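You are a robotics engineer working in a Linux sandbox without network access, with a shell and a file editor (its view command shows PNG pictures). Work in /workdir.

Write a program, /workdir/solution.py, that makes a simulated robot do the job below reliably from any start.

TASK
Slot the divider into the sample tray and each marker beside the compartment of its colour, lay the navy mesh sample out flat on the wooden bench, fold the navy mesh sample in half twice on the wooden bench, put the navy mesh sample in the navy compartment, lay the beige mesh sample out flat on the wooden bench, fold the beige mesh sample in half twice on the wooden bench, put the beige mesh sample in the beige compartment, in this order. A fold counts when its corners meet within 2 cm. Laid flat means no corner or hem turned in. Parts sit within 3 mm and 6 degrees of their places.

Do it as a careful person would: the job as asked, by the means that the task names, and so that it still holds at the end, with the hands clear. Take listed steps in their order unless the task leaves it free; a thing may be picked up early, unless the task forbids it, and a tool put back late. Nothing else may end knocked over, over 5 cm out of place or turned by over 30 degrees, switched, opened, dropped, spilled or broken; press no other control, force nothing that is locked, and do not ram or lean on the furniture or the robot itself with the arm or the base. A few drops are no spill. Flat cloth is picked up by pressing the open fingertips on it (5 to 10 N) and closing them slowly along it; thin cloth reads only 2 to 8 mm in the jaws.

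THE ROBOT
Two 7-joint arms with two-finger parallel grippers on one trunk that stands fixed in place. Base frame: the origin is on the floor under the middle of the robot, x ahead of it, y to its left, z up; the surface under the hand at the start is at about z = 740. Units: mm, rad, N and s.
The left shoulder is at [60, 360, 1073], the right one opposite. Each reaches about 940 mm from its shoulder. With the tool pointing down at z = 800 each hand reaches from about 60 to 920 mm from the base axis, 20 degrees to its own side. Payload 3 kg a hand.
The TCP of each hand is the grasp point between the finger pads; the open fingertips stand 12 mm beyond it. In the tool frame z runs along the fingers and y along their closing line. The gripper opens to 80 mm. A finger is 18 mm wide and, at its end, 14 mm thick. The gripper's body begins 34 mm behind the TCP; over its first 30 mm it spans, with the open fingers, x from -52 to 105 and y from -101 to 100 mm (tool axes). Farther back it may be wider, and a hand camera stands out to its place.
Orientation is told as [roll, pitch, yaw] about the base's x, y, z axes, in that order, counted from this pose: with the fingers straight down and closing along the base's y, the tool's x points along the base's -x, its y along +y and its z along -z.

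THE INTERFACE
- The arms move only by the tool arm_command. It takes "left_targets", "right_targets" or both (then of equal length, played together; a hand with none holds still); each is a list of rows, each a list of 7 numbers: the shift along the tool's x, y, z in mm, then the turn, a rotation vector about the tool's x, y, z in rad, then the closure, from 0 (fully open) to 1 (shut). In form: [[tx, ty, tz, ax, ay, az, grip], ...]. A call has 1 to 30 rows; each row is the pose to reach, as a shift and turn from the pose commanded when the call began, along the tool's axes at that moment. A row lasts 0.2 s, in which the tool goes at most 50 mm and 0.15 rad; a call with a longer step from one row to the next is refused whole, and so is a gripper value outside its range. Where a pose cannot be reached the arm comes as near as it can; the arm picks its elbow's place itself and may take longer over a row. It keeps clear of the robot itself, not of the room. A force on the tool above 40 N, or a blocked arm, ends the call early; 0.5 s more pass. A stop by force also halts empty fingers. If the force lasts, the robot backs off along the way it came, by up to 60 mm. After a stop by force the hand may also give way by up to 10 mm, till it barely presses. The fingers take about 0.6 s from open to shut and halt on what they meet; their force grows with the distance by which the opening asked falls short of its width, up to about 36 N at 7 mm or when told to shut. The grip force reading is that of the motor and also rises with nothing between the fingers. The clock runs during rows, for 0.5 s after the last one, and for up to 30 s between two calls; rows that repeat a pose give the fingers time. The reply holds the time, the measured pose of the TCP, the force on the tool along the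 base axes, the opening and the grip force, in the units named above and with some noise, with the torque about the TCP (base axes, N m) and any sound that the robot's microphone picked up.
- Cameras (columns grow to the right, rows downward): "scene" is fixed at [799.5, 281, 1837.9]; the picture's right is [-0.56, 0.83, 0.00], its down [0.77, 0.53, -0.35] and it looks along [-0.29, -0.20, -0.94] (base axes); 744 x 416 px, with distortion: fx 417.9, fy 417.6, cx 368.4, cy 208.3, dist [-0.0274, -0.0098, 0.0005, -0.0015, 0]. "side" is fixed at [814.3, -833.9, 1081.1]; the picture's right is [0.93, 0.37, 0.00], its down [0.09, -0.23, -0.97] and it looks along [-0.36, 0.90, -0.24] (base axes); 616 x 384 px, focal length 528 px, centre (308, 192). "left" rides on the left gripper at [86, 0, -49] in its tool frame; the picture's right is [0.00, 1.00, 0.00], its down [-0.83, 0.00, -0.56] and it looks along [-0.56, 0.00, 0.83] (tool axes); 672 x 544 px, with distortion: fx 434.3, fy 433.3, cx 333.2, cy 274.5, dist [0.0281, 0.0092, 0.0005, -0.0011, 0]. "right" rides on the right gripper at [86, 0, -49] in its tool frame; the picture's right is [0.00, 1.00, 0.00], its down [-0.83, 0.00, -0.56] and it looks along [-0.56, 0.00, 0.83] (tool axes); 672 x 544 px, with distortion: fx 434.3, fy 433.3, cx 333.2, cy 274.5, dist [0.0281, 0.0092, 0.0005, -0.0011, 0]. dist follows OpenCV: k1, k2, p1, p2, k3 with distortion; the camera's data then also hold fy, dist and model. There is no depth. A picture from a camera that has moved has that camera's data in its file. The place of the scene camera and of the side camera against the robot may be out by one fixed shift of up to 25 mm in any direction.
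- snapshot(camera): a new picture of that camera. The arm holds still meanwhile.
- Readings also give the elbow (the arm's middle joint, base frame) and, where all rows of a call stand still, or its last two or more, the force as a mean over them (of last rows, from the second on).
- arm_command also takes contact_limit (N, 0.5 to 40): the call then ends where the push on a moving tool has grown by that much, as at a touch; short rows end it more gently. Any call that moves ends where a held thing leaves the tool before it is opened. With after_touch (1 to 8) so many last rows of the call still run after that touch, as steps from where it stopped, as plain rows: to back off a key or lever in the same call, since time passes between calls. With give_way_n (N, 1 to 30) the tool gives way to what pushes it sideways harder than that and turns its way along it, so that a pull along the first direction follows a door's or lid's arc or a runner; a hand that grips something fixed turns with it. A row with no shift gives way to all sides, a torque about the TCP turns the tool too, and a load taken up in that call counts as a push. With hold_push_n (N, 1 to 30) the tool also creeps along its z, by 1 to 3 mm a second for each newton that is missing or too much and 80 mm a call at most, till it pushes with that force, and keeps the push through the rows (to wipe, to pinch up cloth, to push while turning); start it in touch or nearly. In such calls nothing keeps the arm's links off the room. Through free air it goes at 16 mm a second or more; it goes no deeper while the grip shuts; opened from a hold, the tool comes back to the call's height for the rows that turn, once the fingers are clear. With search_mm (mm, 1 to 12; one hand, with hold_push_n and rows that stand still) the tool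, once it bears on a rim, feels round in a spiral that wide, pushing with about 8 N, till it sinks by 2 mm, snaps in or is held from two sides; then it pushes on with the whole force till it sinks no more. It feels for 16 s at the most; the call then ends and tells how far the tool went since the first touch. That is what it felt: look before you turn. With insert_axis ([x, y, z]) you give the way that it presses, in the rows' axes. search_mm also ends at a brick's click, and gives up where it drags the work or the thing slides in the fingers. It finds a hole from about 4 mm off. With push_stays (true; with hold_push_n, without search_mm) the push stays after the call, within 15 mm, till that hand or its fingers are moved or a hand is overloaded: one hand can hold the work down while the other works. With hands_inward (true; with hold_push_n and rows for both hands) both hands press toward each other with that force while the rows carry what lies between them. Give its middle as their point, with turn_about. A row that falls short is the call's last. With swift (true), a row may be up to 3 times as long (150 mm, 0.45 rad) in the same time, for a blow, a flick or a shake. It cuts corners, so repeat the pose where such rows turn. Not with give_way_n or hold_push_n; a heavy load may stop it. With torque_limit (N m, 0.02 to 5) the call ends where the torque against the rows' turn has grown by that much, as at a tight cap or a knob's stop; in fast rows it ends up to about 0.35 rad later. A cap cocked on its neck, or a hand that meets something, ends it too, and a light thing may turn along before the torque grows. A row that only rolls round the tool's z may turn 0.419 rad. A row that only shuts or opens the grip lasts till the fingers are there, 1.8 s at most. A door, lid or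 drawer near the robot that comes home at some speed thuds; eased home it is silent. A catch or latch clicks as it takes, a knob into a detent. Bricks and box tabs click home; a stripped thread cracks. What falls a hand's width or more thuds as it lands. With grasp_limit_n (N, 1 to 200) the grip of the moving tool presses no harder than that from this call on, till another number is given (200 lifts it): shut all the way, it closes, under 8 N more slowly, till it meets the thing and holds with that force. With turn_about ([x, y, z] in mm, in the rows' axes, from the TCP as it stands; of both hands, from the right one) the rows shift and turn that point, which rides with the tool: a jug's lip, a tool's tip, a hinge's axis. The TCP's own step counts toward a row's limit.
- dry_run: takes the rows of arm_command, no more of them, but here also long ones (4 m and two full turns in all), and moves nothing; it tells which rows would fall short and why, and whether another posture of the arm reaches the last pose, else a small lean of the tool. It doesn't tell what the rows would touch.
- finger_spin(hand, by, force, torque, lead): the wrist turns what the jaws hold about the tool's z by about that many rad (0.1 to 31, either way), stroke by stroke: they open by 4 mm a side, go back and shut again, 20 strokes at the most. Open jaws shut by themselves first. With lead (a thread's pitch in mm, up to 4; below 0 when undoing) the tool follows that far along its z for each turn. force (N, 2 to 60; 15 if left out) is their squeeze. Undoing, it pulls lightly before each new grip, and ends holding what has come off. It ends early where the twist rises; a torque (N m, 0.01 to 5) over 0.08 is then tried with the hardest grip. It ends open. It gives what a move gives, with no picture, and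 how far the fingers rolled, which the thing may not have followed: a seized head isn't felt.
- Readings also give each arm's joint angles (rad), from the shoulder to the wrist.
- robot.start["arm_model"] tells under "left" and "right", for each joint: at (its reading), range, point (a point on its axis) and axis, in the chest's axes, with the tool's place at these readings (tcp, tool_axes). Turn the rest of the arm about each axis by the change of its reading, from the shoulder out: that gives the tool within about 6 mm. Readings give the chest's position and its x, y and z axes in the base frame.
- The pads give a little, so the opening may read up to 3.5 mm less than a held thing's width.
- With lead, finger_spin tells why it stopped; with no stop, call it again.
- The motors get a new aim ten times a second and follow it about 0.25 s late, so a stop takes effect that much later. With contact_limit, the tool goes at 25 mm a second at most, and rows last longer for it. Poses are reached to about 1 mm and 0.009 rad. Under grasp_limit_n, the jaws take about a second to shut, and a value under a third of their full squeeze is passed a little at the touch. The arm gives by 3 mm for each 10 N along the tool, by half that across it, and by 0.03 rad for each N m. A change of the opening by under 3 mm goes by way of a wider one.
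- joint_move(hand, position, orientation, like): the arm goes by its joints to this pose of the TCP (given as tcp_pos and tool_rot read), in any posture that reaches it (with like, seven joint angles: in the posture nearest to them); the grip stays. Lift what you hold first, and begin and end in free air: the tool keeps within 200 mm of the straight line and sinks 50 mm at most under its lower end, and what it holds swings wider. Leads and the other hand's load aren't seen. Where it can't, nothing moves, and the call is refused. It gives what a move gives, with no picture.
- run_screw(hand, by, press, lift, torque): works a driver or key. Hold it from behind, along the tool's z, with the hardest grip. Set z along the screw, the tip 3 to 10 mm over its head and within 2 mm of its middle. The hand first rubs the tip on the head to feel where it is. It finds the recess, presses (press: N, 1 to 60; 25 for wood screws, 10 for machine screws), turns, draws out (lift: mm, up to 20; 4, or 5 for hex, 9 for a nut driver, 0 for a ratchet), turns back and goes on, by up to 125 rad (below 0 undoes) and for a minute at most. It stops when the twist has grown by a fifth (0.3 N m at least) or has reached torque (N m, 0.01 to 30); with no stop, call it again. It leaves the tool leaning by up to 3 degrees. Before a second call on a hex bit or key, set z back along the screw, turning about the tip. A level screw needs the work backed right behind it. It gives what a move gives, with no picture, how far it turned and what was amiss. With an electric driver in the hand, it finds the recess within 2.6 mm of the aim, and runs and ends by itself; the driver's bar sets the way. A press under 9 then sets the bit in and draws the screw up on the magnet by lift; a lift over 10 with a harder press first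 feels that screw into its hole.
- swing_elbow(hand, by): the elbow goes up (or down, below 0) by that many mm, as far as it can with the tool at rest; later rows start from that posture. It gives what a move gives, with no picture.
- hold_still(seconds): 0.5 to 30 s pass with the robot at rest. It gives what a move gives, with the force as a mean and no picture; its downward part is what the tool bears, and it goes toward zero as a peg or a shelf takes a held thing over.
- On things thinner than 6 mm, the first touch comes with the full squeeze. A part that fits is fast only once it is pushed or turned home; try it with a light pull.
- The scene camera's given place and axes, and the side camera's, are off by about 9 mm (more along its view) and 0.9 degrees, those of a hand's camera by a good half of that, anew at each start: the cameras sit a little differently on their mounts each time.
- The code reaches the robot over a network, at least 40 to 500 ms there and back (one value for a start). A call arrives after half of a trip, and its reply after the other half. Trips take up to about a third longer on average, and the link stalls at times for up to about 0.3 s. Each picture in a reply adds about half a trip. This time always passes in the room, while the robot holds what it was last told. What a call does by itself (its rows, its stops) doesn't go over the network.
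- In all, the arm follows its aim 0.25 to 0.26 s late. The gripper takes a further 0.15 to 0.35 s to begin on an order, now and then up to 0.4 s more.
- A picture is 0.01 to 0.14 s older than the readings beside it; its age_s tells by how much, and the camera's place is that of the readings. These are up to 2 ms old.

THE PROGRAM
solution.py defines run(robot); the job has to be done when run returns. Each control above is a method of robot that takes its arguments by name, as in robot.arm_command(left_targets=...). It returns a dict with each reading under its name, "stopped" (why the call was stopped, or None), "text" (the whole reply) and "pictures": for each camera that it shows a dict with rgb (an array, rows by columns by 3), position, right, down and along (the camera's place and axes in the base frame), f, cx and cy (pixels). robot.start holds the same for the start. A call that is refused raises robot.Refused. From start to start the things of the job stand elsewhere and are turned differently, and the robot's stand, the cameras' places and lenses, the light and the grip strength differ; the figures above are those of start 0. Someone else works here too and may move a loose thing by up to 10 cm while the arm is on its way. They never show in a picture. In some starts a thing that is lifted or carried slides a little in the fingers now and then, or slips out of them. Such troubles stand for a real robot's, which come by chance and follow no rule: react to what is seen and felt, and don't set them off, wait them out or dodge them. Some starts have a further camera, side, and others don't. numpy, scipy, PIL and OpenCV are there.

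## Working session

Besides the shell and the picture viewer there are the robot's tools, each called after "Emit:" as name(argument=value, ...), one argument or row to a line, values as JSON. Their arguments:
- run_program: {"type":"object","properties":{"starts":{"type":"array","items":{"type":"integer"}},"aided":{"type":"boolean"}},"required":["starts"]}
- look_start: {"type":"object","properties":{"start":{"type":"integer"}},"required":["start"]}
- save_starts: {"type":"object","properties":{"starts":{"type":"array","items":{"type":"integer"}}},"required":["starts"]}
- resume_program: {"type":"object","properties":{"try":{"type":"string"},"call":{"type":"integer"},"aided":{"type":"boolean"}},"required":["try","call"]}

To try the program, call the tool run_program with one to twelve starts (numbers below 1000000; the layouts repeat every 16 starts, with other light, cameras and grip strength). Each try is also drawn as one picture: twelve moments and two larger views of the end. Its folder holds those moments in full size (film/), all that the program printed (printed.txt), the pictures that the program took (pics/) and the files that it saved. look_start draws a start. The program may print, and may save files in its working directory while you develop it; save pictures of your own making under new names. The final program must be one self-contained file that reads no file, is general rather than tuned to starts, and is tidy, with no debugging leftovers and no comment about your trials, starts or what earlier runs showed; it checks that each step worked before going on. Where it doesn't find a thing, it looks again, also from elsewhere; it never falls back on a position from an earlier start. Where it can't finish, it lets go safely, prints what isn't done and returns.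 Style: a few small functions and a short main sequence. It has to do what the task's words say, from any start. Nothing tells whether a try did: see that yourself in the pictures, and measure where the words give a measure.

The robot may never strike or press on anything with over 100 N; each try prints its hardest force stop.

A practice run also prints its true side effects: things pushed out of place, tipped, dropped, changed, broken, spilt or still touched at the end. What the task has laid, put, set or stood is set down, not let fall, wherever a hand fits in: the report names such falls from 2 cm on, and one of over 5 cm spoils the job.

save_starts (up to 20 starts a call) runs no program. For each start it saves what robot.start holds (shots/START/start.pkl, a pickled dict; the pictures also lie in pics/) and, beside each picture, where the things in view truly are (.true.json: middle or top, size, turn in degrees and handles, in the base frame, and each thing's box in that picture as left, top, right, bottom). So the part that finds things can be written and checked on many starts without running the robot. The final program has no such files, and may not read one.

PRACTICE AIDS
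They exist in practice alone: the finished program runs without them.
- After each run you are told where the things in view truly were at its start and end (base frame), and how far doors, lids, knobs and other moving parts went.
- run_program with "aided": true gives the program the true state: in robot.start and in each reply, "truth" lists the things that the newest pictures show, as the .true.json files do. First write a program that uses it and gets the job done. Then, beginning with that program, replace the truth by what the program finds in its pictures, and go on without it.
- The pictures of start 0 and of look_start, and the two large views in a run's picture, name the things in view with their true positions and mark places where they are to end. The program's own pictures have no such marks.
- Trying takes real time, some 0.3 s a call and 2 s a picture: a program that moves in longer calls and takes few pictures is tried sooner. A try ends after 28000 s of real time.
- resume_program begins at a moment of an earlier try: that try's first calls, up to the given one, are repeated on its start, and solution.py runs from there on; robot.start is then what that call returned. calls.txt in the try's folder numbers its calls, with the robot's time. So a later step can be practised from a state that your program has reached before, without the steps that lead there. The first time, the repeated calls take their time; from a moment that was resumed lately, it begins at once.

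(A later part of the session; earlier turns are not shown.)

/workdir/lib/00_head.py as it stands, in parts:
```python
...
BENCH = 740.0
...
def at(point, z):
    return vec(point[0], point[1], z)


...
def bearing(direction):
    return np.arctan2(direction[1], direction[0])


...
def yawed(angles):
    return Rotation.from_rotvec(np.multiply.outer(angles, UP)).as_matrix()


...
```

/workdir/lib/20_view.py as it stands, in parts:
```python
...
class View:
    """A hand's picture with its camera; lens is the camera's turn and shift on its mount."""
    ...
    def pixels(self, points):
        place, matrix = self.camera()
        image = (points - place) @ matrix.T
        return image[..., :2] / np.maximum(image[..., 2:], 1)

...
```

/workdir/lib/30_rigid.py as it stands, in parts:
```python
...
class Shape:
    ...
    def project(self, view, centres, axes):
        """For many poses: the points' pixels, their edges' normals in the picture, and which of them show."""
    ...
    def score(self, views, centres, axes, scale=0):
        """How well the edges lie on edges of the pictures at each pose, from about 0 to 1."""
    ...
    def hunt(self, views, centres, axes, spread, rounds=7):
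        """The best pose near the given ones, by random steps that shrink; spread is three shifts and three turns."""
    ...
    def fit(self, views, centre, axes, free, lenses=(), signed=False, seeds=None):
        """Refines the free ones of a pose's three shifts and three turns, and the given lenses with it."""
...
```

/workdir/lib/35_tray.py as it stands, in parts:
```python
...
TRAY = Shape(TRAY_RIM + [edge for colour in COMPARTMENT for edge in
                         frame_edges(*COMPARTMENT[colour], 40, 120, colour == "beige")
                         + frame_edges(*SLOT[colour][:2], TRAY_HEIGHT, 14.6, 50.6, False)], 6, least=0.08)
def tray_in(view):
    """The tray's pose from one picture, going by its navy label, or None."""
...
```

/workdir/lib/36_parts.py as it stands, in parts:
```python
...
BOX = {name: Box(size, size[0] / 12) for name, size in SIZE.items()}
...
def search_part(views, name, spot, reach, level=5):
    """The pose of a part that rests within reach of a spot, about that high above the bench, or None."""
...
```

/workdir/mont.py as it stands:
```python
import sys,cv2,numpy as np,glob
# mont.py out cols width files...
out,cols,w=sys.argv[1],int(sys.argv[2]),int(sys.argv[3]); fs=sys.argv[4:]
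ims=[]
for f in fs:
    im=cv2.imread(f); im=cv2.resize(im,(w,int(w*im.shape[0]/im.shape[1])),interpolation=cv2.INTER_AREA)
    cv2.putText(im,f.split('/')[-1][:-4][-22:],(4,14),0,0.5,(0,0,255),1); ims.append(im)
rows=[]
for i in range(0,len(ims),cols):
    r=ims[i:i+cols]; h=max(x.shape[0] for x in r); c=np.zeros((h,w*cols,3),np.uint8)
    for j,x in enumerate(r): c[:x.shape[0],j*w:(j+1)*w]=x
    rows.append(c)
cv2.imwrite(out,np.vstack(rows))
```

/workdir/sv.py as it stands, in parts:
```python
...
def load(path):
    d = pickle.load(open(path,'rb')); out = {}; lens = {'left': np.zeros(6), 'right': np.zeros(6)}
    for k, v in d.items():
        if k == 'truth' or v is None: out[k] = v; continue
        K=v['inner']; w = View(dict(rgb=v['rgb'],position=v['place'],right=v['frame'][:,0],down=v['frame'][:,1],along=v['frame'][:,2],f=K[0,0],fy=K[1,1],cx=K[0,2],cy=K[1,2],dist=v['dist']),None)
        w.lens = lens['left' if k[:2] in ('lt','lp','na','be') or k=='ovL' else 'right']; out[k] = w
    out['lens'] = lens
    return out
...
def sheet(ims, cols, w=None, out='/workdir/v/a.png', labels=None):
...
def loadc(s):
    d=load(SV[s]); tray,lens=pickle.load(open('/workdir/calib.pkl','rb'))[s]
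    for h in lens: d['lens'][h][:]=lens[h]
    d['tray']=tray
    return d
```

```bash
cd /workdir; cat exp/lay.py; cat src/motion0.py; ls exp
```

```text
def stretch(b, x, y, z, D0, D1, Rr, Rl):
    b.go(right=(A(x,y-D0/2,z),Rr), left=(A(x,y+D0/2,z),Rl), step=35, turn=0.14)
    b.go(right=(A(x,y-D1/2,z),), left=(A(x,y+D1/2,z),), step=5, contact_limit=2.5)
    D = b.cmd['left'][0][1]-b.cmd['right'][0][1]
    log('D', D)
    return D
def release(b, *hs, up=120):
    b.go(**{h:(None,None,0.3) for h in hs}, rows=3)
    b.go(**{h:(b.cmd[h][0]+A(0,0,up),) for h in hs}, step=30)
def drag(b, way, y, D):
    b.go(right=[(A(x,y-D/2,z),) for x,z in way], left=[(A(x,y+D/2,z),) for x,z in way], step=32)
def lay_navy(b, variant=0):
    T = b.truth
    a = A(*T['navy mesh sample']['corners'][1]); c = A(*T['navy mesh sample']['corners'][3])
    edge = T['wooden bench']['top'][0]-405; wall = T['sample tray']['centre'][1]+155
    da = A(-0.087,0.996,0)
    pa = a+da*47; pc = c+A(0,-38,0)
    Rc = rpy(0,0,0) if variant == 0 else rpy(0,0,-np.pi/2)
    b.go(right=(A(pa[0],pa[1]-30,900), rpy(0,0,yaw_of(-da))), left=(A(pc[0],pc[1]+30,900),Rc), turn=0.145)
    pinch(b, {'right': (pa, rpy(0,0,yaw_of(-da)), 50), 'left': (pc, Rc, 70)}, push=6, rows=15, z=745)
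    ym = wall+215
    b.go(**{h:(b.cmd[h][0]+A(0,0,150),) for h in ('left','right')})
    D = stretch(b, edge+120, ym, 1130, 250, 450, rpy(0,0,np.radians(110)), Rc)
    b.snap('side')
    drag(b, [(edge-10,1130),(edge-10,1060),(edge+80,980),(edge+220,850),(edge+345,768)], ym, D-10)
    release(b,'left','right')
    look_cloth(b, edge+210, ym); show(b,'navy')
def lay_beige(b, variant=0):
    T = b.truth
    edge = T['wooden bench']['top'][0]-405; wall = T['sample tray']['centre'][1]+155
    a = A(*T['navy mesh sample']['corners'][1]); da = A(-0.087,0.996,0); pa = a+da*47
    b.go(right=(A(pa[0],pa[1]-30,900), rpy(0,0,yaw_of(-da))), turn=0.145)
    pinch(b, {'right': (pa, rpy(0,0,yaw_of(-da)), 50)}, push=6, rows=15)
    b.go(right=[(A(480,0,1050),),(A(500,wall-420,1000),),(A(500,wall-600,800),)], step=48); release(b,'right')
    def corner(i):
        t = T['beige mesh sample']; c = A(*t['corners'][i]); d = A(*t['centre'])-c; d[2]=0; d/=np.linalg.norm(d)
        return c, d
    c, d = corner(1)
    pinch(b, {'left': (c+d*47, rpy(0,0,yaw_of(d)), 50)}, push=6, rows=15)
    p = b.cmd['left'][0]
    b.go(left=[(p+A(0,0,15),),(p+A(-150,10,15),),(A(edge+130,wall+150,770),)], step=30)
    release(b,'left')
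    look_cloth(b, edge+210, wall+300); show(b,'beige')
def rect(b, name):
    c = np.array(b.truth[name+' mesh sample']['corners'])
    m = c.mean(0); o = {}
    for p in c: o[('f' if p[0]>m[0] else 'n')+('l' if p[1]>m[1] else 'r')] = p
    return o
def unit(v):
    v = np.array(v, float); v[2] = 0
    return v/np.linalg.norm(v)
def pinch2(b, spec, push=6, rows=14, z=742, shut=1.0):
    b.go(**{h: (A(p[0], p[1], z+70), R, 1-w/80) for h, (p, R, w) in spec.items()}, step=45, turn=0.145)
    b.go(**{h: (A(p[0], p[1], z+15),) for h, (p, R, w) in spec.items()}, step=20)
    b.go(**{h: (None,) for h in spec}, rows=3, hold_push_n=push)
    return b.go(**{h: (None, None, shut) for h in spec}, rows=rows, hold_push_n=push)
def lean(R, axis, ang):
    return Rot.from_rotvec(np.array(axis)*ang).as_matrix()@R
def close_on(b, spec, shift=None, push=6, rows=14, z=742, shut=0.985):
    b.go(**{h: (A(p[0], p[1], z+60), R, 1-w/80) for h, (p, R, w) in spec.items()}, step=45, turn=0.145)
    b.go(**{h: (A(p[0], p[1], z+16),) for h, (p, R, w) in spec.items()}, step=20)
    b.go(**{h: (None,) for h in spec}, rows=3, hold_push_n=push)
    return b.go(**{h: (b.cmd[h][0]+(shift[h] if shift else 0), None, shut) for h in spec}, rows=rows, hold_push_n=push)
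def fold1(b, th=50, off=22, hem=14, w=50, side=38, ztop=115, zend=770, pics=True):
    c = rect(b,'navy')
    b.go(left=(A(500,300,950),rpy(0,0,-np.pi/2)), right=(A(500,-250,950),rpy(0,0,np.pi/2)), turn=0.145, step=48)
    e = unit(c['fl']-c['fr']); n = A(e[1],-e[0],0); yaw = np.arctan2(n[1],n[0])
    R = rpy(0,0,yaw+np.pi)
    b.go(left=(A(520,220,900),rpy(0,0,-2.9)), right=(A(520,-180,900),rpy(0,0,2.9)), turn=0.145, step=48)
    close_on(b, {'right': (c['fr']+e*side-n*hem, R, w), 'left': (c['fl']-e*side-n*hem, R, w)}, shift={'right': e*(w/2-4), 'left': -e*(w/2-4)})
    W = np.dot(c['fl']-c['nl'], n)
    path = {}
    for h in ('left','right'):
        p = b.cmd[h][0]; L = W-hem-off; path[h] = []
        for u in np.linspace(0,1,9)[1:]:
            a = np.pi*u
            q = p - n*L*(1-np.cos(a))/2 + A(0,0,ztop*np.sin(a)+(zend-p[2])*u)
            path[h].append((q, lean(R, e, -np.radians(th)*min(1,u*1.3))))
    b.go(**path, step=30)
    if pics: b.snap('side'); b.snap('left')
    b.go(left=(None,None,0.3), right=(None,None,0.3), rows=4)
    if pics: b.snap('left')
    b.go(**{h:[(b.cmd[h][0]-n*40+A(0,0,15),),(b.cmd[h][0]-n*50+A(0,0,120),R)] for h in path}, step=20)
    b.go(left=(A(400,300,1000),rpy(0,0,-np.pi/2)), right=(A(400,-350,1000),rpy(0,0,np.pi/2)), turn=0.145, step=48)
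    m = sum(c.values())/4
    look_cloth(b, m[0], m[1]); b.snap('side'); show(b,'navy')
def arc(p, d, L, ztop, zend, R=None):
    return [(p + d*L*(1-np.cos(np.pi*u))/2 + A(0,0,ztop*np.sin(np.pi*u)+(zend-p[2])*u), R) for u in np.linspace(0,1,9)[1:]]
def fold1v(b, off=55, hem=14, w=50, side=38, ztop=105, zend=772, pics=True, name='navy'):
    c = rect(b,name)
    e = unit(c['fl']-c['fr']); n = A(e[1],-e[0],0); yaw = np.arctan2(n[1],n[0])
    R = rpy(0,0,yaw)
    b.go(left=(c['fl']+A(0,0,180),R), right=(c['fr']+A(0,0,180),R), turn=0.145, step=48)
    close_on(b, {'right': (c['fr']+e*side-n*hem, R, w), 'left': (c['fl']-e*side-n*hem, R, w)}, shift={'right': e*(w/2-6), 'left': -e*(w/2-6)})
    W = np.dot(c['fl']-c['nl'], n)
    b.go(**{h: arc(b.cmd[h][0], -n, W-hem-off, ztop, zend) for h in ('left','right')}, step=30)
    if pics: b.snap('side'); b.snap('left')
    b.go(left=(None,None,0.3), right=(None,None,0.3))
    b.go(**{h:[(b.cmd[h][0]-n*20+A(0,0,40),),(b.cmd[h][0]-n*20+A(0,0,120),R)] for h in ('left','right')}, step=20)
    if pics: b.snap('left')
    m = sum(c.values())/4
    look_cloth(b, m[0], m[1]); show(b,name)
def fold2v(b, off=55, hem=16, w=64, ztop=140, zend=782, push=6, name='navy', bias=0):
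    c = rect(b,name)
    e = unit(c['fl']-c['fr']); n = A(e[1],-e[0],0); yaw = np.arctan2(n[1],n[0])
    R = rpy(0,0,yaw+np.pi/2)
    park(b,'left')
    m = (c['fr']+c['nr'])/2+e*hem+n*bias
    b.go(right=(m+A(0,0,180),R), turn=0.145, step=48)
    close_on(b, {'right': (m, R, w)}, push=push, z=746); b.snap('right')
    L = np.linalg.norm(c['fl']-c['fr'])
    P = arc(b.cmd['right'][0], e, L-hem-off, ztop, zend)
    b.go(right=P[:3], step=30); b.snap('side')
    b.go(right=P[3:], step=30); b.snap('side')
    b.go(right=(None,None,0.1))
    p = b.cmd['right'][0]
    b.go(right=[(p+e*20+A(0,0,40),),(p+e*20+A(0,0,120),)], step=20)
    m = sum(c.values())/4
    park(b,'right'); topview(b,'left',m[0]+20,m[1]+90,280,pitch=0.4); b.snap('side'); show(b,name)
def runno():
    import os
    return int(os.path.basename(os.getcwd()).split('_')[0])
def fold2l(b, h='left', yawo=-np.pi/2, th=50, off=50, hem=16, w=64, ztop=120, zend=830, push=6, name='navy', bias=0):
    c = rect(b,name)
    e = unit(c['fl']-c['fr']); n = A(e[1],-e[0],0); yaw = np.arctan2(n[1],n[0])
    R = rpy(0,0,yaw+yawo); o = 'left' if h=='right' else 'right'
    park(b,o)
    m = (c['fr']+c['nr'])/2+e*hem+n*bias
    b.go(**{h:(m+A(0,0,180),R)}, turn=0.145, step=48)
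    close_on(b, {h: (m, R, w)}, push=push, z=746)
    L = np.linalg.norm(c['fl']-c['fr'])
    P = arc(b.cmd[h][0], e, L-hem-off, ztop, zend)
    P = [(p, lean(R, n, -np.radians(th)*min(1,(i+1)/6))) for i,(p,_) in enumerate(P)]
    b.go(**{h:P}, step=30); b.snap('side')
    b.go(**{h:(None,None,0.1)})
    p = b.cmd[h][0]
    b.go(**{h:[(p+e*30+A(0,0,30),),(p+e*40+A(0,0,120),R)]}, step=20)
    m = sum(c.values())/4
    if h=='right': park(b,'right')
    topview(b,'left',m[0]+20,m[1]+90,280,pitch=0.4); b.snap('side'); show(b,name)
def fold1l(b, th=45, off=85, hem=14, w=50, side=38, ztop=105, zend=802, name='navy'):
    c = rect(b,name)
    e = unit(c['fl']-c['fr']); n = A(e[1],-e[0],0); yaw = np.arctan2(n[1],n[0])
    R = rpy(0,0,yaw); H = ('left','right')
    b.go(left=(c['fl']+A(0,0,180),R), right=(c['fr']+A(0,0,180),R), turn=0.145, step=48)
    close_on(b, {'right': (c['fr']+e*side-n*hem, R, w), 'left': (c['fl']-e*side-n*hem, R, w)}, shift={'right': e*(w/2-6), 'left': -e*(w/2-6)})
    W = np.dot(c['fl']-c['nl'], n)
    b.go(**{h: [(p, lean(R, e, -np.radians(th)*min(1,(i+1)/7))) for i,(p,_) in enumerate(arc(b.cmd[h][0], -n, W-hem-off, ztop, zend))] for h in H}, step=30)
    b.snap('side')
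    b.go(left=(None,None,0.3), right=(None,None,0.3))
    b.go(**{h:[(b.cmd[h][0]+A(0,0,50),),(b.cmd[h][0]+n*30+A(0,0,120),R)] for h in H}, step=25)
    m = sum(c.values())/4
    park(b,'right'); topview(b,'left',m[0]-40,m[1],330,pitch=0.5); show(b,name)
LOW = [(0.04,25),(0.13,55),(0.3,75),(0.5,68),(0.68,35),(0.8,16),(1.0,13)]
def fold1c(b, mode, off=50, spread=12, name='navy', prof=LOW):
    c = rect(b,name)
    e = unit(c['fl']-c['fr']); n = A(e[1],-e[0],0); yaw = np.arctan2(n[1],n[0])
    H = ('left','right'); S = {'left':1,'right':-1}; C = {'left':c['fl'],'right':c['fr']}
    y0, y1, w, side, hem, sh = {'diag': (135,90,44,27,27,0), 'perp': (0,0,50,38,14,19), 'par': (90,90,50,14,36,0)}[mode]
    R0 = {h: rpy(0,0,yaw-S[h]*np.radians(y0)) for h in H}; R1 = {h: rpy(0,0,yaw-S[h]*np.radians(y1)) for h in H}
    b.go(**{h:(C[h]+A(0,0,180),R0[h]) for h in H}, turn=0.145, step=48)
    close_on(b, {h: (C[h]-S[h]*e*side-n*hem, R0[h], w) for h in H}, shift={h: -S[h]*e*sh for h in H})
    W = np.dot(c['fl']-c['nl'], n); L = W-hem-off
    b.go(**{h: [(b.cmd[h][0]-n*L*u+A(0,0,z)+S[h]*e*spread*min(1,u*3), R1[h] if u>0.2 else R0[h]) for u,z in prof] for h in H}, step=25)
    b.snap('side'); b.snap('left')
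    b.go(left=(None,None,0.3), right=(None,None,0.3))
    b.go(**{h:[(b.cmd[h][0]-n*15+A(0,0,30),),(b.cmd[h][0]-n*15+A(0,0,120),)] for h in H}, step=25)
    m = sum(c.values())/4
    park(b,'right'); topview(b,'left',m[0]-40,m[1],330,pitch=0.5); show(b,name)
MID = [(0.03,30),(0.12,70),(0.28,100),(0.48,108),(0.66,80),(0.82,42),(0.92,24),(1.0,20)]
def fold1p(b, off=62, spread=2, name='navy', prof=MID, w=50, side=14, hem=36):
    c = rect(b,name)
    e = unit(c['fl']-c['fr']); n = A(e[1],-e[0],0); yaw = np.arctan2(n[1],n[0])
    H = ('left','right'); S = {'left':1,'right':-1}; C = {'left':c['fl'],'right':c['fr']}
    R = {h: rpy(0,0,yaw-S[h]*np.pi/2) for h in H}
    b.go(**{h:(C[h]+A(0,0,180),R[h]) for h in H}, turn=0.145, step=48)
    close_on(b, {h: (C[h]-S[h]*e*side-n*hem, R[h], w) for h in H}, shift={h: -n*(w/2-3) for h in H})
    path = {}
    for h in H:
        p = b.cmd[h][0]; q = c['n'+h[0]]+n*off-S[h]*e*(side-spread); q[2] = p[2]
        path[h] = [(p+(q-p)*u+A(0,0,z),) for u,z in prof]
    b.go(**path, step=25)
    b.snap('side'); b.snap('left')
    b.go(left=(None,None,0.3), right=(None,None,0.3))
    b.go(**{h:[(b.cmd[h][0]+A(0,0,30),),(b.cmd[h][0]+A(0,0,120),)] for h in H}, step=25)
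    m = sum(c.values())/4
    park(b,'right'); topview(b,'left',m[0]-40,m[1],330,pitch=0.5); show(b,name)
MID2 = [(0.03,35),(0.12,85),(0.28,125),(0.48,135),(0.66,100),(0.82,55),(0.92,36),(1.0,32)]
def fold2p(b, mode='par', off=65, w=64, push=6, name='navy', bias=0, prof=MID2, h='left', th=0):
    c = rect(b,name)
    e = unit(c['fl']-c['fr']); n = A(e[1],-e[0],0); yaw = np.arctan2(n[1],n[0])
    R = rpy(0,0,yaw+(0 if mode=='par' else -np.pi/2))
    hem = w/2+12 if mode=='par' else 14
    m = (c['fr']+c['nr'])/2+e*hem+n*bias
    b.go(**{h:(m+A(0,0,180),R)}, turn=0.145, step=48)
    close_on(b, {h: (m, R, w)}, push=push, z=746, shift={h: e*(w/2-4)*(mode=='par')}); b.snap(h)
    p = b.cmd[h][0]; q = (c['fl']+c['nl'])/2-e*off+n*bias; q[2] = p[2]
    b.go(**{h:[(p+(q-p)*u+A(0,0,z), lean(R,n,-np.radians(th)*u)) for u,z in prof]}, step=25); b.snap('side'); b.snap(h)
    b.go(**{h:(None,None,0.1)})
    p = b.cmd[h][0]
    b.go(**{h:[(p+A(0,0,40),),(p+A(0,0,120),R)]}, step=20)
    m = sum(c.values())/4
    topview(b,'left',m[0]+10,m[1]+90,280,pitch=0.4); show(b,name)
def fold1n(b, x0, name='navy', w=50, side=38, hem=15):
    c = rect(b,name)
    e = unit(c['nl']-c['nr']); n = A(e[1],-e[0],0); yaw = np.arctan2(n[1],n[0])
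    H = ('left','right'); S = {'left':1,'right':-1}; C = {'left':c['nl'],'right':c['nr']}
    R = rpy(0,0,yaw)
    b.go(**{h:(C[h]+A(40,0,180),R) for h in H}, turn=0.145, step=48)
    close_on(b, {h: (C[h]-S[h]*e*side+n*hem, R, w) for h in H}, shift={h: -S[h]*e*(w/2-6) for h in H})
    D = np.linalg.norm(b.cmd['left'][0]-b.cmd['right'][0])+6; ym = (C['left'][1]+C['right'][1])/2
    way = [(x0-20,850),(x0-40,1050),(x0-10,1045),(x0+40,1000),(x0+165,895)]
    b.go(**{h:[(A(x,ym+S[h]*D/2,z),rpy()) for x,z in way] for h in H}, step=32); b.snap('side')
    way = [(x0+150,865),(x0+100,810),(x0+60,785)]
    b.go(**{h:[(A(x,ym+S[h]*D/2,z),rpy()) for x,z in way] for h in H}, step=25); b.snap('side'); b.snap('left'); show(b,name)
    c = rect(b,name); C = {'left':c['nl'],'right':c['nr']}
    e = unit(c['nl']-c['nr']); n = A(e[1],-e[0],0); m = (C['left']+C['right'])/2+n*hem; m[2]=0
    b.go(**{h:[(m+S[h]*e*D/2+A(0,0,z),rpy(0,0,np.arctan2(n[1],n[0]))) for z in (772,763)] for h in H}, step=15); b.snap('left')
    b.go(left=(None,None,0.3), right=(None,None,0.3))
    b.go(**{h:[(b.cmd[h][0]+A(0,0,30),),(b.cmd[h][0]+A(0,0,120),)] for h in H}, step=25)
    park(b,'right'); topview(b,'left',x0+70,ym,330,pitch=0.5); show(b,name)
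def carry(b, name='navy', w=78, hem=18, push=7, mode='perp'):
    c = rect(b,name); comp = A(453,-319,746)
    e = unit(c['fl']+c['nl']-c['fr']-c['nr']); n = A(e[1],-e[0],0); yaw = np.arctan2(n[1],n[0])
    R = rpy(0,0,yaw+np.pi/2); park(b,'left')
    m = (c['fl']+c['nl'])/2-e*hem-n*8
    b.go(right=(m+A(0,0,180),R), turn=0.145, step=48)
    close_on(b, {'right': (m, R, w)}, push=push, z=754, rows=16); b.snap('right')
    R = rpy(0,0,np.pi/2); p = b.cmd['right'][0]
    b.go(right=[(p+A(0,-15,50),),(p+A(0,-70,150),),(p+A(0,-130,230),R)], step=25); b.snap('side')
    b.go(right=(comp+A(-8,-45,225),), step=30); b.snap('side')
    b.go(right=[(comp+A(-8,-40,175),),(comp+A(-8,10,110),),(comp+A(-8,55,55),),(comp+A(-8,72,30),)], step=20); b.snap('side')
    b.go(right=(None,None,0.05)); p = b.cmd['right'][0]
    b.go(right=[(p+A(0,0,40),),(p+A(0,0,120),R)], step=20)
    topview(b,'right',comp[0]+10,comp[1],280,pitch=0.4); b.snap('side'); show(b,name)
def carry2(b, name='navy', w=56, inset=12, push=5, high=True):
    c = rect(b,name); comp = A(453,-319,746)
    e = unit(c['fl']+c['nl']-c['fr']-c['nr']); n = A(e[1],-e[0],0); yaw = np.arctan2(n[1],n[0])
    R = rpy(0,0,yaw); park(b,'left')
    m = (c['fr']+c['nr'])/2+e*inset
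    b.go(right=(m+A(0,0,120),R,1-w/80), turn=0.145, step=48)
    b.go(right=(A(m[0],m[1],766),), step=20); b.go(right=(None,), rows=5, hold_push_n=push); b.snap('right')
    b.go(right=(b.cmd['right'][0]+e*(w/2-9), None, 0.95), rows=12, hold_push_n=push); b.snap('right')
    R = rpy(); p = b.cmd['right'][0]
    if high:
        b.go(right=[(p+A(0,10,50),),(p+A(0,50,130),),(p+A(0,60,220),R)], step=25); b.snap('side')
        b.go(right=(comp+A(0,150,215),), step=30); b.snap('side')
        b.go(right=[(comp+A(0,110,170),),(comp+A(0,20,100),),(comp+A(0,-45,55),),(comp+A(0,-62,26),)], step=20); b.snap('side')
    else:
        b.go(right=[(p+A(0,0,30),),(p+A(-20,-60,80),R),(comp+A(0,150,100),)], step=25); b.snap('side')
        b.go(right=[(comp+A(0,20,90),)], step=25); b.snap('side')
        b.go(right=[(comp+A(0,-45,55),),(comp+A(0,-62,26),)], step=20); b.snap('side')
    b.go(right=(None,None,0.35)); p = b.cmd['right'][0]
    b.go(right=[(p+A(0,0,40),),(p+A(0,0,120),R)], step=20)
    topview(b,'right',comp[0]+10,comp[1],280,pitch=0.4); show(b,name)
import time
import numpy as np
import cv2
from scipy.spatial.transform import Rotation as Rot, Slerp

def log(*a):
    with open('log.txt','a') as f: print(*a, file=f)
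DOWN = np.diag([-1.0, 1.0, -1.0])
def rpy(roll=0, pitch=0, yaw=0):
    return Rot.from_euler('xyz', [roll, pitch, yaw]).as_matrix() @ DOWN
def A(*v): return np.array(v, float)
class Bot:
    def __init__(s, robot):
        s.r = robot; s.last = robot.start; s.cmd = {}; s.grip = {}
        s.truth = {}
        s.note(robot.start)
        for h in ('left', 'right'):
            s.cmd[h] = s.pose(h); s.grip[h] = 1.0 if s.last[h+'_grip_width'] < 12 else max(0, 1 - s.last[h+'_grip_width']/80)
    def note(s, rep):
        if 'left_tcp_pos' in rep: s.last = rep
        for t in (rep.get('truth') or []):
            if isinstance(t, dict): s.truth[t['name']] = t
        return rep
    def pose(s, h):
        return np.array(s.last[h+'_tcp_pos']), rpy(*s.last[h+'_tool_rot'])
    def play(s, paths, **kw):
        n = max(len(p) for p in paths.values())
        for i in range(0, n, 30):
            args = {}
            for h, p in paths.items():
                p = p + [p[-1]]*(n-len(p))
                p0, R0 = s.cmd[h]
                args[h+'_targets'] = [[*map(float, R0.T@(q-p0)), *map(float, Rot.from_matrix(R0.T@R).as_rotvec()), float(g)] for q, R, g in p[i:i+30]]
                q, R, g = p[i:i+30][-1]
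                s.cmd[h] = (q, R); s.grip[h] = g
            t = time.time()
            rep = s.note(s.r.arm_command(**args, **kw))
            log('  call %.1fs t=%.1f' % (time.time()-t, rep['time']), (rep['stopped'] or '')[:30], *[(h, rep[h+'_tcp_pos'], rep[h+'_contact_force'], rep[h+'_grip_width']) for h in paths])
            for h in paths:
                (p, R), (q, Q) = s.pose(h), s.cmd[h]
                far = np.linalg.norm(p-q) > 7
                if far and not kw.get('hold_push_n') and not rep['stopped']: log('    SHORT', h, np.round(q-p), rep[h+'_joint angles'], rep[h+'_tool_rot'], rep['text'].split(']]')[-1][:200].replace('\n',' '))
                s.cmd[h] = (p if far or rep['stopped'] or kw.get('hold_push_n') else q, R if Rot.from_matrix(R.T@Q).magnitude() > 0.02 else Q)
            if rep['stopped']: break
        return rep
    def go(s, step=40, turn=0.13, rows=1, **kw):
        goals = {h: kw.pop(h) for h in ('left', 'right') if h in kw}
        legs = {h: (g if isinstance(g, list) else [g]) for h, g in goals.items()}
        cur = {h: (*s.cmd[h], s.grip[h]) for h in legs}
        paths = {h: [] for h in legs}
        for k in range(max(len(l) for l in legs.values())):
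            n = rows; nxt = {}
            for h, l in legs.items():
                g = tuple(l[min(k, len(l)-1)]) + (None, None)
                nxt[h] = tuple(c if v is None else v for v, c in zip(g[:3], cur[h]))
                n = max(n, int(np.ceil(np.linalg.norm(nxt[h][0]-cur[h][0])/step)), int(np.ceil(Rot.from_matrix(cur[h][1].T@nxt[h][1]).magnitude()/turn)))
            for h in legs:
                (p0, R0, g0), (p1, R1, g1) = cur[h], nxt[h]
                rv = Rot.from_matrix(R0.T@R1).as_rotvec()
                for i in range(1, n+1):
                    u = i/n
                    paths[h].append((p0+(np.array(p1)-p0)*u, R0@Rot.from_rotvec(rv*u).as_matrix(), g0+(g1-g0)*u))
                cur[h] = (np.array(p1, float), R1, g1)
        return s.play(paths, **kw)
    def snap(s, cam):
        t = time.time()
        rep = s.note(s.r.snapshot(camera=cam))
        pass
        return rep['pictures'][cam]
def startno():
    import os
    return int(os.getcwd().split('start')[-1].split('_')[0])
def pinch(b, spec, push=7, rows=6, z=742):
    # spec: hand -> (xy, R, opening)
    b.go(**{h: (A(p[0], p[1], z+60), R, 1-w/80) for h, (p, R, w) in spec.items()})
    b.go(**{h: (A(p[0], p[1], z+15),) for h, (p, R, w) in spec.items()}, step=25)
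    b.go(**{h: (None,) for h in spec}, rows=3, hold_push_n=push)
    return b.go(**{h: (None, None, 1.0) for h in spec}, rows=rows, hold_push_n=push)
def show(b, name):
    t = b.truth[name+' mesh sample']; c = np.array(t['corners'])
    log(name, c.tolist(), 'top', t['top_z'], 'sides', [round(np.linalg.norm(c[i]-c[(i+1)%4])) for i in range(4)])
def topview(b, h, x, y, height=420, yaw=0, pitch=0.594):
    R = rpy(0, pitch, yaw); along = R@A(-0.5617,0,0.8273)
    cam = A(x, y, 740) - along*height/-along[2]
    b.go(**{h: (cam - R@A(86,0,-49), R)})
    return b.snap(h)

def yaw_of(d):
    return np.arctan2(-d[1], -d[0])
def look_cloth(b, cx, cy, h='left'):
    o = 'right' if h == 'left' else 'left'
    park(b, o)
    p = topview(b, h, cx, cy, 430, pitch=0.5)
    return p
def park(b, *hs):
    b.go(**{h: (A(430, 560 if h == 'left' else -560, 1080), rpy()) for h in hs}, step=48, turn=0.145)
e1.py
e2.py
e3.py
e4.py
e5.py
e6.py
e7.py
e8.py
i1.py
i2.py
lay.py
p1.py
s1.py
```

```bash
cd /workdir; ls runs/028_start3/pics | head -40; ls runs/028_start3; python3 - <<'E'
import pickle,glob
t=pickle.load(open(sorted(glob.glob('runs/028_start3/truth_*.pkl'))[4],'rb'))
for k,v in t.items(): print(k,v)
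E
```

```text
000_left.json
000_left.png
000_right.json
000_right.png
000_scene.json
000_scene.png
000_side.json
000_side.png
005_right.json
005_right.png
008_right.json
008_right.png
012_right.json
012_right.png
016_right.json
016_right.png
020_right.json
020_right.png
023_right.json
023_right.png
027_right.json
027_right.png
033_right.json
033_right.png
045_right.json
045_right.png
050_right.json
050_right.png
054_right.json
054_right.png
058_right.json
058_right.png
072_right.json
072_right.png
086_right.json
086_right.png
101_right.json
101_right.png
112_right.json
112_right.png
calls.txt
film
film.png
log.txt
pics
printed.txt
solution.py
truth_004.pkl
truth_007.pkl
truth_010.pkl
truth_013.pkl
truth_016.pkl
truth_019.pkl
truth_022.pkl
truth_026.pkl
truth_036.pkl
truth_040.pkl
truth_043.pkl
truth_046.pkl
truth_057.pkl
truth_068.pkl
truth_080.pkl
truth_089.pkl
truth_092.pkl
truth_095.pkl
truth_099.pkl
truth_103.pkl
truth_106.pkl
truth_110.pkl
truth_120.pkl
truth_132.pkl
truth_143.pkl
truth_155.pkl
truth_161.pkl
truth_164.pkl
truth_167.pkl
tray divider {'name': 'tray divider', 'centre': [763.0, -150.0, 767.0], 'size': [231.0, 8.0, 36.0], 'yaw': -90.0, 'tilt': 0, 'foot_top_z': [749.0, 785.0]}
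navy marker {'name': 'navy marker', 'centre': [633.0, -270.0, 761.0], 'size': [50.0, 14.0, 42.0], 'yaw': 85.0, 'tilt': 0, 'foot_top_z': [740.0, 782.0]}
beige marker {'name': 'beige marker', 'centre': [690.0, -14.0, 767.0], 'size': [50.0, 14.0, 42.0], 'yaw': -85.0, 'tilt': 18, 'foot_top_z': [739.0, 795.0]}
navy mesh sample {'name': 'navy mesh sample', 'centre': [406.0, 206.0, 756.0], 'corners': [[263.0, 194.0, 754.0], [392.0, 25.0, 742.0], [534.0, 143.0, 755.0], [383.0, 351.0, 743.0]], 'top_z': 805.0}
wooden bench {'name': 'wooden bench', 'top': [673.0, -360.0, 740.0], 'size': [1530.0, 810.0], 'yaw': -90.0}
navy compartment {'name': 'navy compartment', 'top': [453.0, -469.0, 746.0], 'size': [228.0, 188.0], 'yaw': -90.0}
beige mesh sample {'name': 'beige mesh sample', 'centre': [732.0, 214.0, 756.0], 'corners': [[600.0, 362.0, 742.0], [709.0, 33.0, 742.0], [851.0, 134.0, 750.0], [749.0, 349.0, 745.0]], 'top_z': 803.0}
beige compartment {'name': 'beige compartment', 'top': [653.0, -469.0, 746.0], 'size': [228.0, 188.0], 'yaw': -90.0}
sample tray {'name': 'sample tray', 'centre': [553.0, -500.0, 755.0], 'size': [310.0, 410.0, 30.0], 'yaw': -90.0, 'tilt': 0, 'foot_top_z': [740.0, 770.0]}
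divider rest {'name': 'divider rest', 'centre': [733.0, -150.0, 749.0], 'size': [250.0, 100.0, 19.0], 'yaw': -90.0, 'tilt': 0, 'foot_top_z': [740.0, 759.0]}
```

```bash
cd /workdir; python3 mont.py v/a.png 2 672 runs/028_start3/pics/020_right.png runs/028_start3/pics/023_right.png runs/028_start3/pics/027_right.png runs/028_start3/pics/033_right.png
```

```text
(no output)
```

View /workdir/v/a.png

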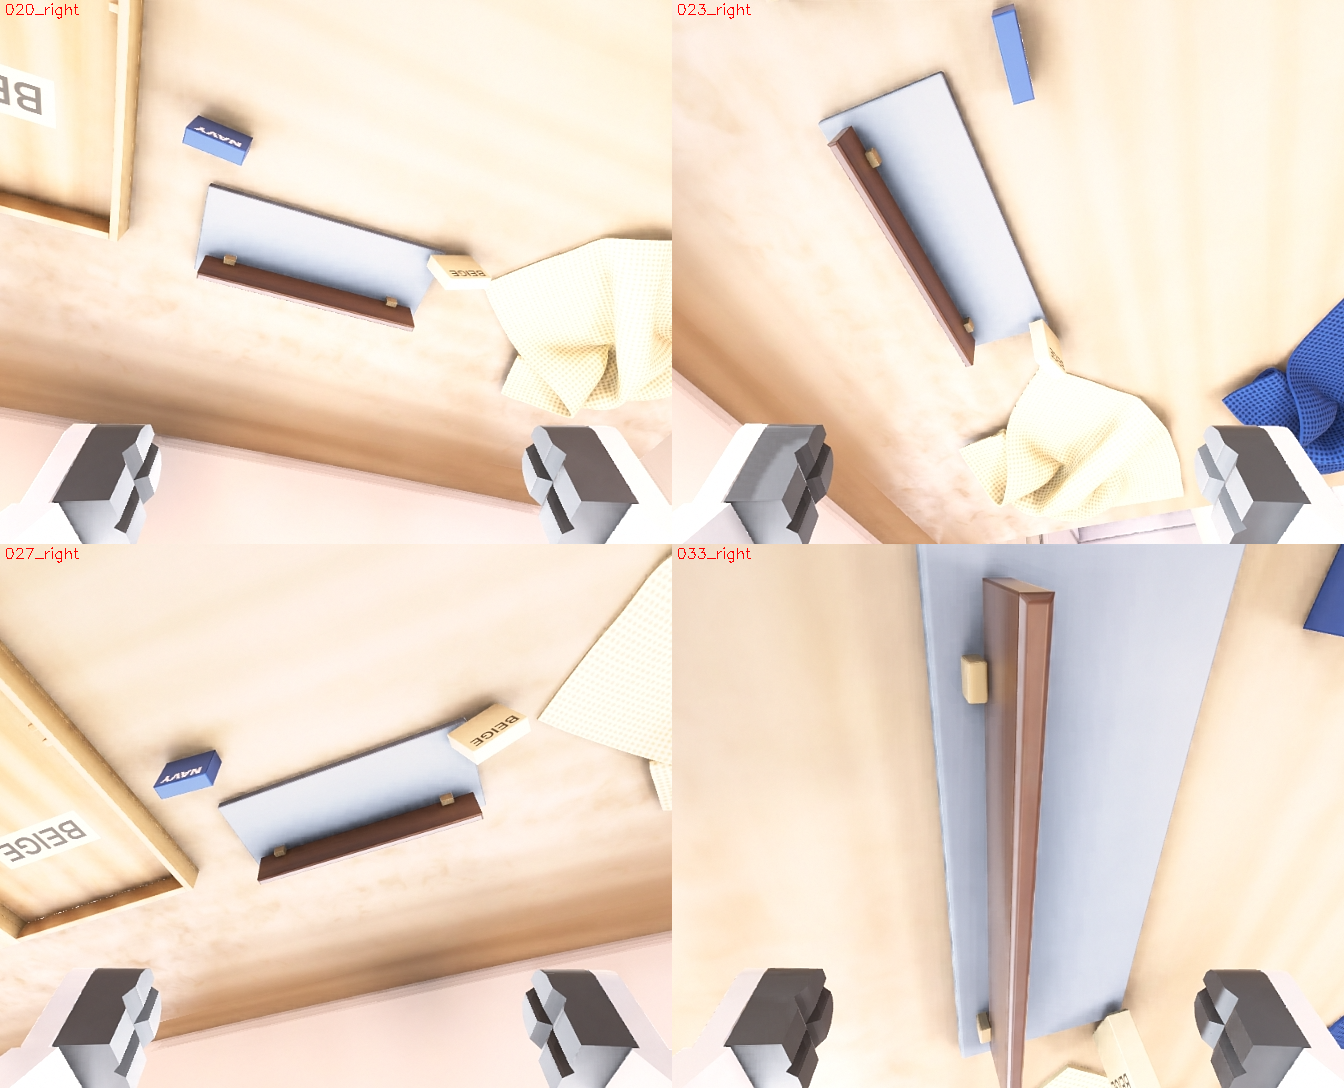

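```bash
cd /workdir; cat t3.py; cat > t9.py <<'E'
exec(open('/workdir/sv.py').read())
d=loadc(3); print([k for k in d])
E
python3 t9.py
```

```text
exec(open('/workdir/sv.py').read())
import time
log=lambda *a: print(*a,end=' ')
NM={'divider':'tray divider','navy':'navy marker','beige':'beige marker'}
for s in sorted(SV)[int(sys.argv[1])::2]:
    d=loadc(s); r=at(d['truth']['divider rest']['centre'],768)-[50,0,0]
    V=[d[k] for k in ('ovR','p1','p2') if d[k] is not None]
    for n in NM:
        t=time.time(); print(s,end=' '); p=search_part(V,n,r,240); T=d['truth'][NM[n]]
        if p is None: print('NONE'); continue
        print((p[0]-T['centre']).round(1),'yaw',round(np.degrees(wrap(bearing(p[1][:,0])-np.radians(T['yaw']),np.pi)),1),'tilt',round(np.degrees(np.arccos(p[1][2,2]))),T['tilt'],np.round(face_colour(V,n,*p),2),round(time.time()-t,1))
['ovR', 'ovL', 't1', 't2', 't3', 'p1', 'p2', 'n1', 'n2', 'b1', 'b2', 'lt1', 'lp', 'navyA', 'navyB', 'navyC', 'beigeA', 'beigeB', 'beigeC', 'truth', 'lens', 'tray']
```

```bash
cd /workdir; cat > t9.py <<'E'
exec(open('/workdir/sv.py').read())
ims=[]
for s in (3,6):
    d=loadc(s); T=d['truth']['tray divider']; r=at(d['truth']['divider rest']['centre'],768)-[50,0,0]
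    V=[d[k] for k in ('ovR','p1','p2') if d[k] is not None]
    p=search_part(V,'divider',r,240); true=(np.array(T['centre']),yawed(np.radians(T['yaw'])))
    print(s,p[0]-T['centre'],p[1][2],BOX['divider'].score(V,*p),BOX['divider'].score(V,*true))
    for v in V[1:]:
        c=v.pixels(true[0]); x0,y0=int(c[0]-140),int(c[1]-80); k=4
        im=cv2.resize(cv2.getRectSubPix(v.rgb,(280,160),(x0+139.5,y0+79.5)),None,fx=k,fy=k,interpolation=cv2.INTER_CUBIC).clip(0,255).astype(np.uint8)
        for pose,col in ((p,(255,0,0)),(true,(0,200,0))):
            px,_,_,seen=BOX['divider'].project(v,pose[0][None],pose[1][None])
            for q in px[seen]: cv2.circle(im,(int((q[0]-x0+.5)*k),int((q[1]-y0+.5)*k)),2,col,-1)
        ims.append(im)
sheet(ims,2,800)
E
python3 t9.py
```

```text
3 [-1.87946931 -1.00411566 -7.49262318] [-0.00923464 -0.03153089  0.99946012] 0.7431644984654018 0.7509304046630859
6 [-0.52441827 -0.11072803  0.86044228] [-9.33972092e-05 -4.09230735e-02  9.99162296e-01] 0.7999406702378217 0.769950642305262
```

View /workdir/v/a.png

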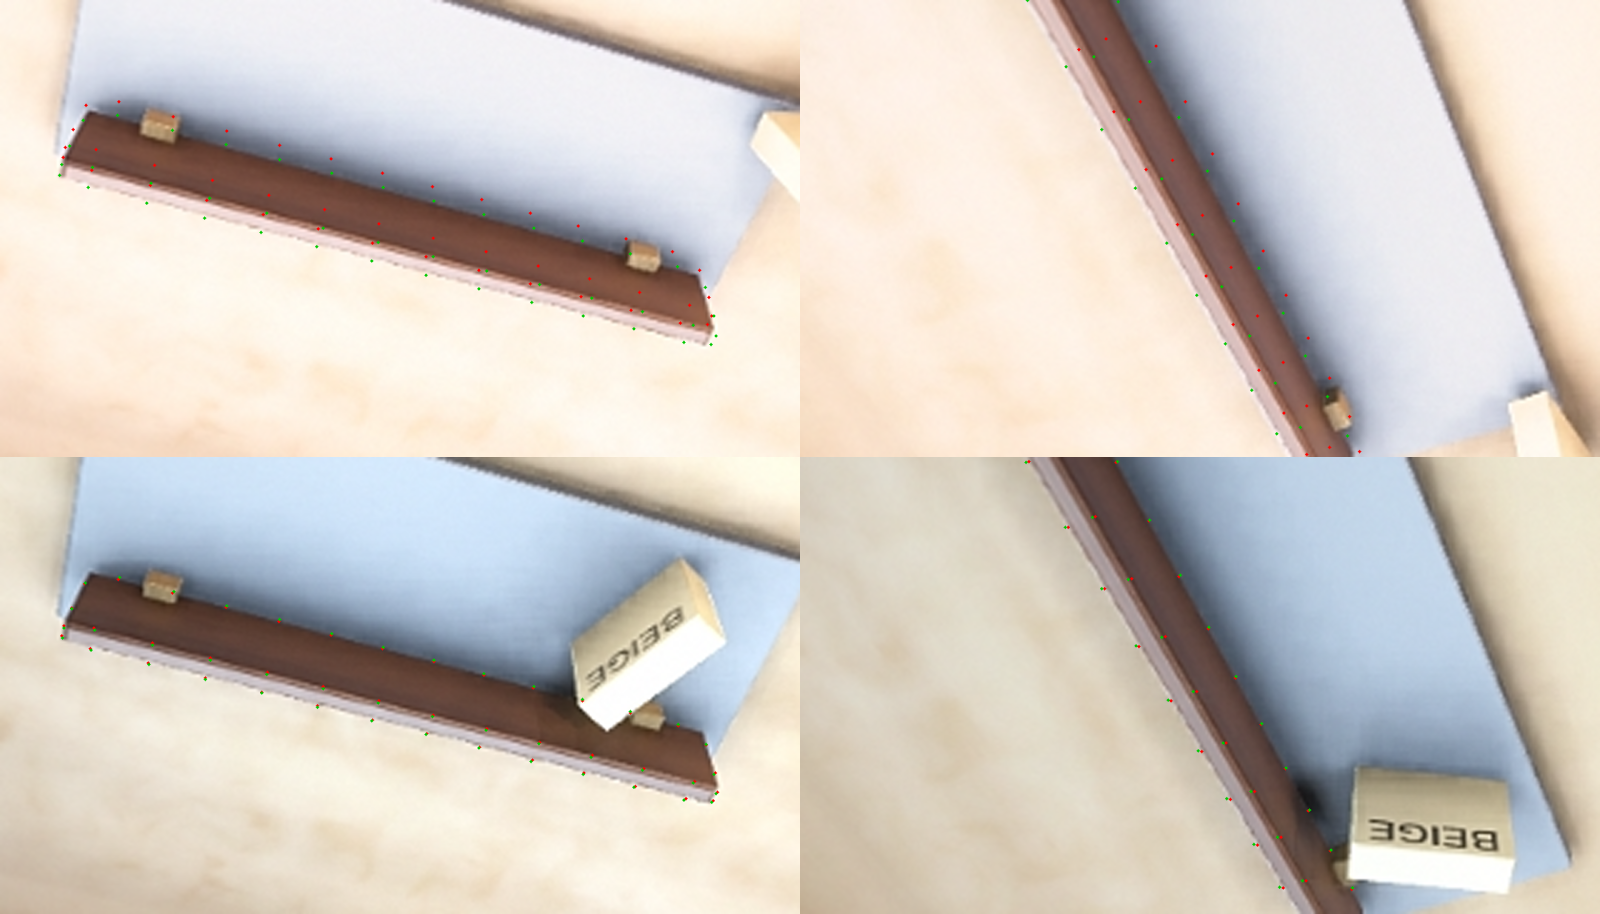

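```bash
cd /workdir; cat runs/028_start3/pics/020_right.json; echo; ls runs | tr '\n' ' '; cat >> sv.py <<'E'
import json
def pv(path, lens):
    j=json.load(open(path[:-4]+'.json')); j=j.get('camera',j) if isinstance(j.get('camera'),dict) else j
    j['rgb']=cv2.imread(path)[...,::-1]; return View(j,lens)
def calib(run):
    lens=np.zeros(6); P=sorted(glob.glob(run+'/pics/*_right.png'))[1:]; V=[pv(p,lens) for p in P]
    pose=tray_in(V[0]); views=V[:4]
    seeds = [TRAY.fit([view], *TRAY.hunt([view], pose[0][None], pose[1][None], [10, 10, 6, .02, .02, .03]), range(6), signed=True) for view in views]
    tray = TRAY.fit(views, at(pose[0], BENCH), yawed(bearing(pose[1][:, 0])), [0, 1, 5], [lens], True, seeds)
    return V, tray
E
```

```text
{"position": [497.7, -209.5, 1144.1], "right": [-0.2945, 0.9557, 0.0015], "down": [0.7964, 0.2445, 0.5532], "along": [0.5283, 0.1641, -0.8331], "f": 434.3, "cx": 333.2, "cy": 274.5, "fy": 433.3, "dist": [0.0281, 0.0092, 0.0005, -0.0011, 0], "model": "radial", "age_s": 0.083}
002_start1 003_start1 004_start1 004_start2 004_start4 005_start1 005_start10 005_start11 005_start12 005_start2 005_start3 005_start4 005_start5 005_start6 005_start7 005_start8 005_start9 006_start10 006_start12 006_start15 006_start4 006_start5 006_start9 007_start12 007_start15 007_start9 008_start12 008_start15 008_start5 008_start9 009_start5 010_start5 011_start5 012_start5 013_start5 014_start5 015_start5 016_start5 017_start5 018_start5 019_start5 020_start5 021_start5 022_start5 023_start5 024_start0 024_start1 024_start12 024_start15 024_start18 024_start20 024_start23 024_start27 024_start29 024_start3 024_start6 024_start9 025_start0 025_start12 025_start13 025_start4 025_start6 025_start9 026_start4 027_start0 027_start12 027_start15 027_start3 027_start6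 027_start9 028_start0 028_start12 028_start3 028_start6 
```

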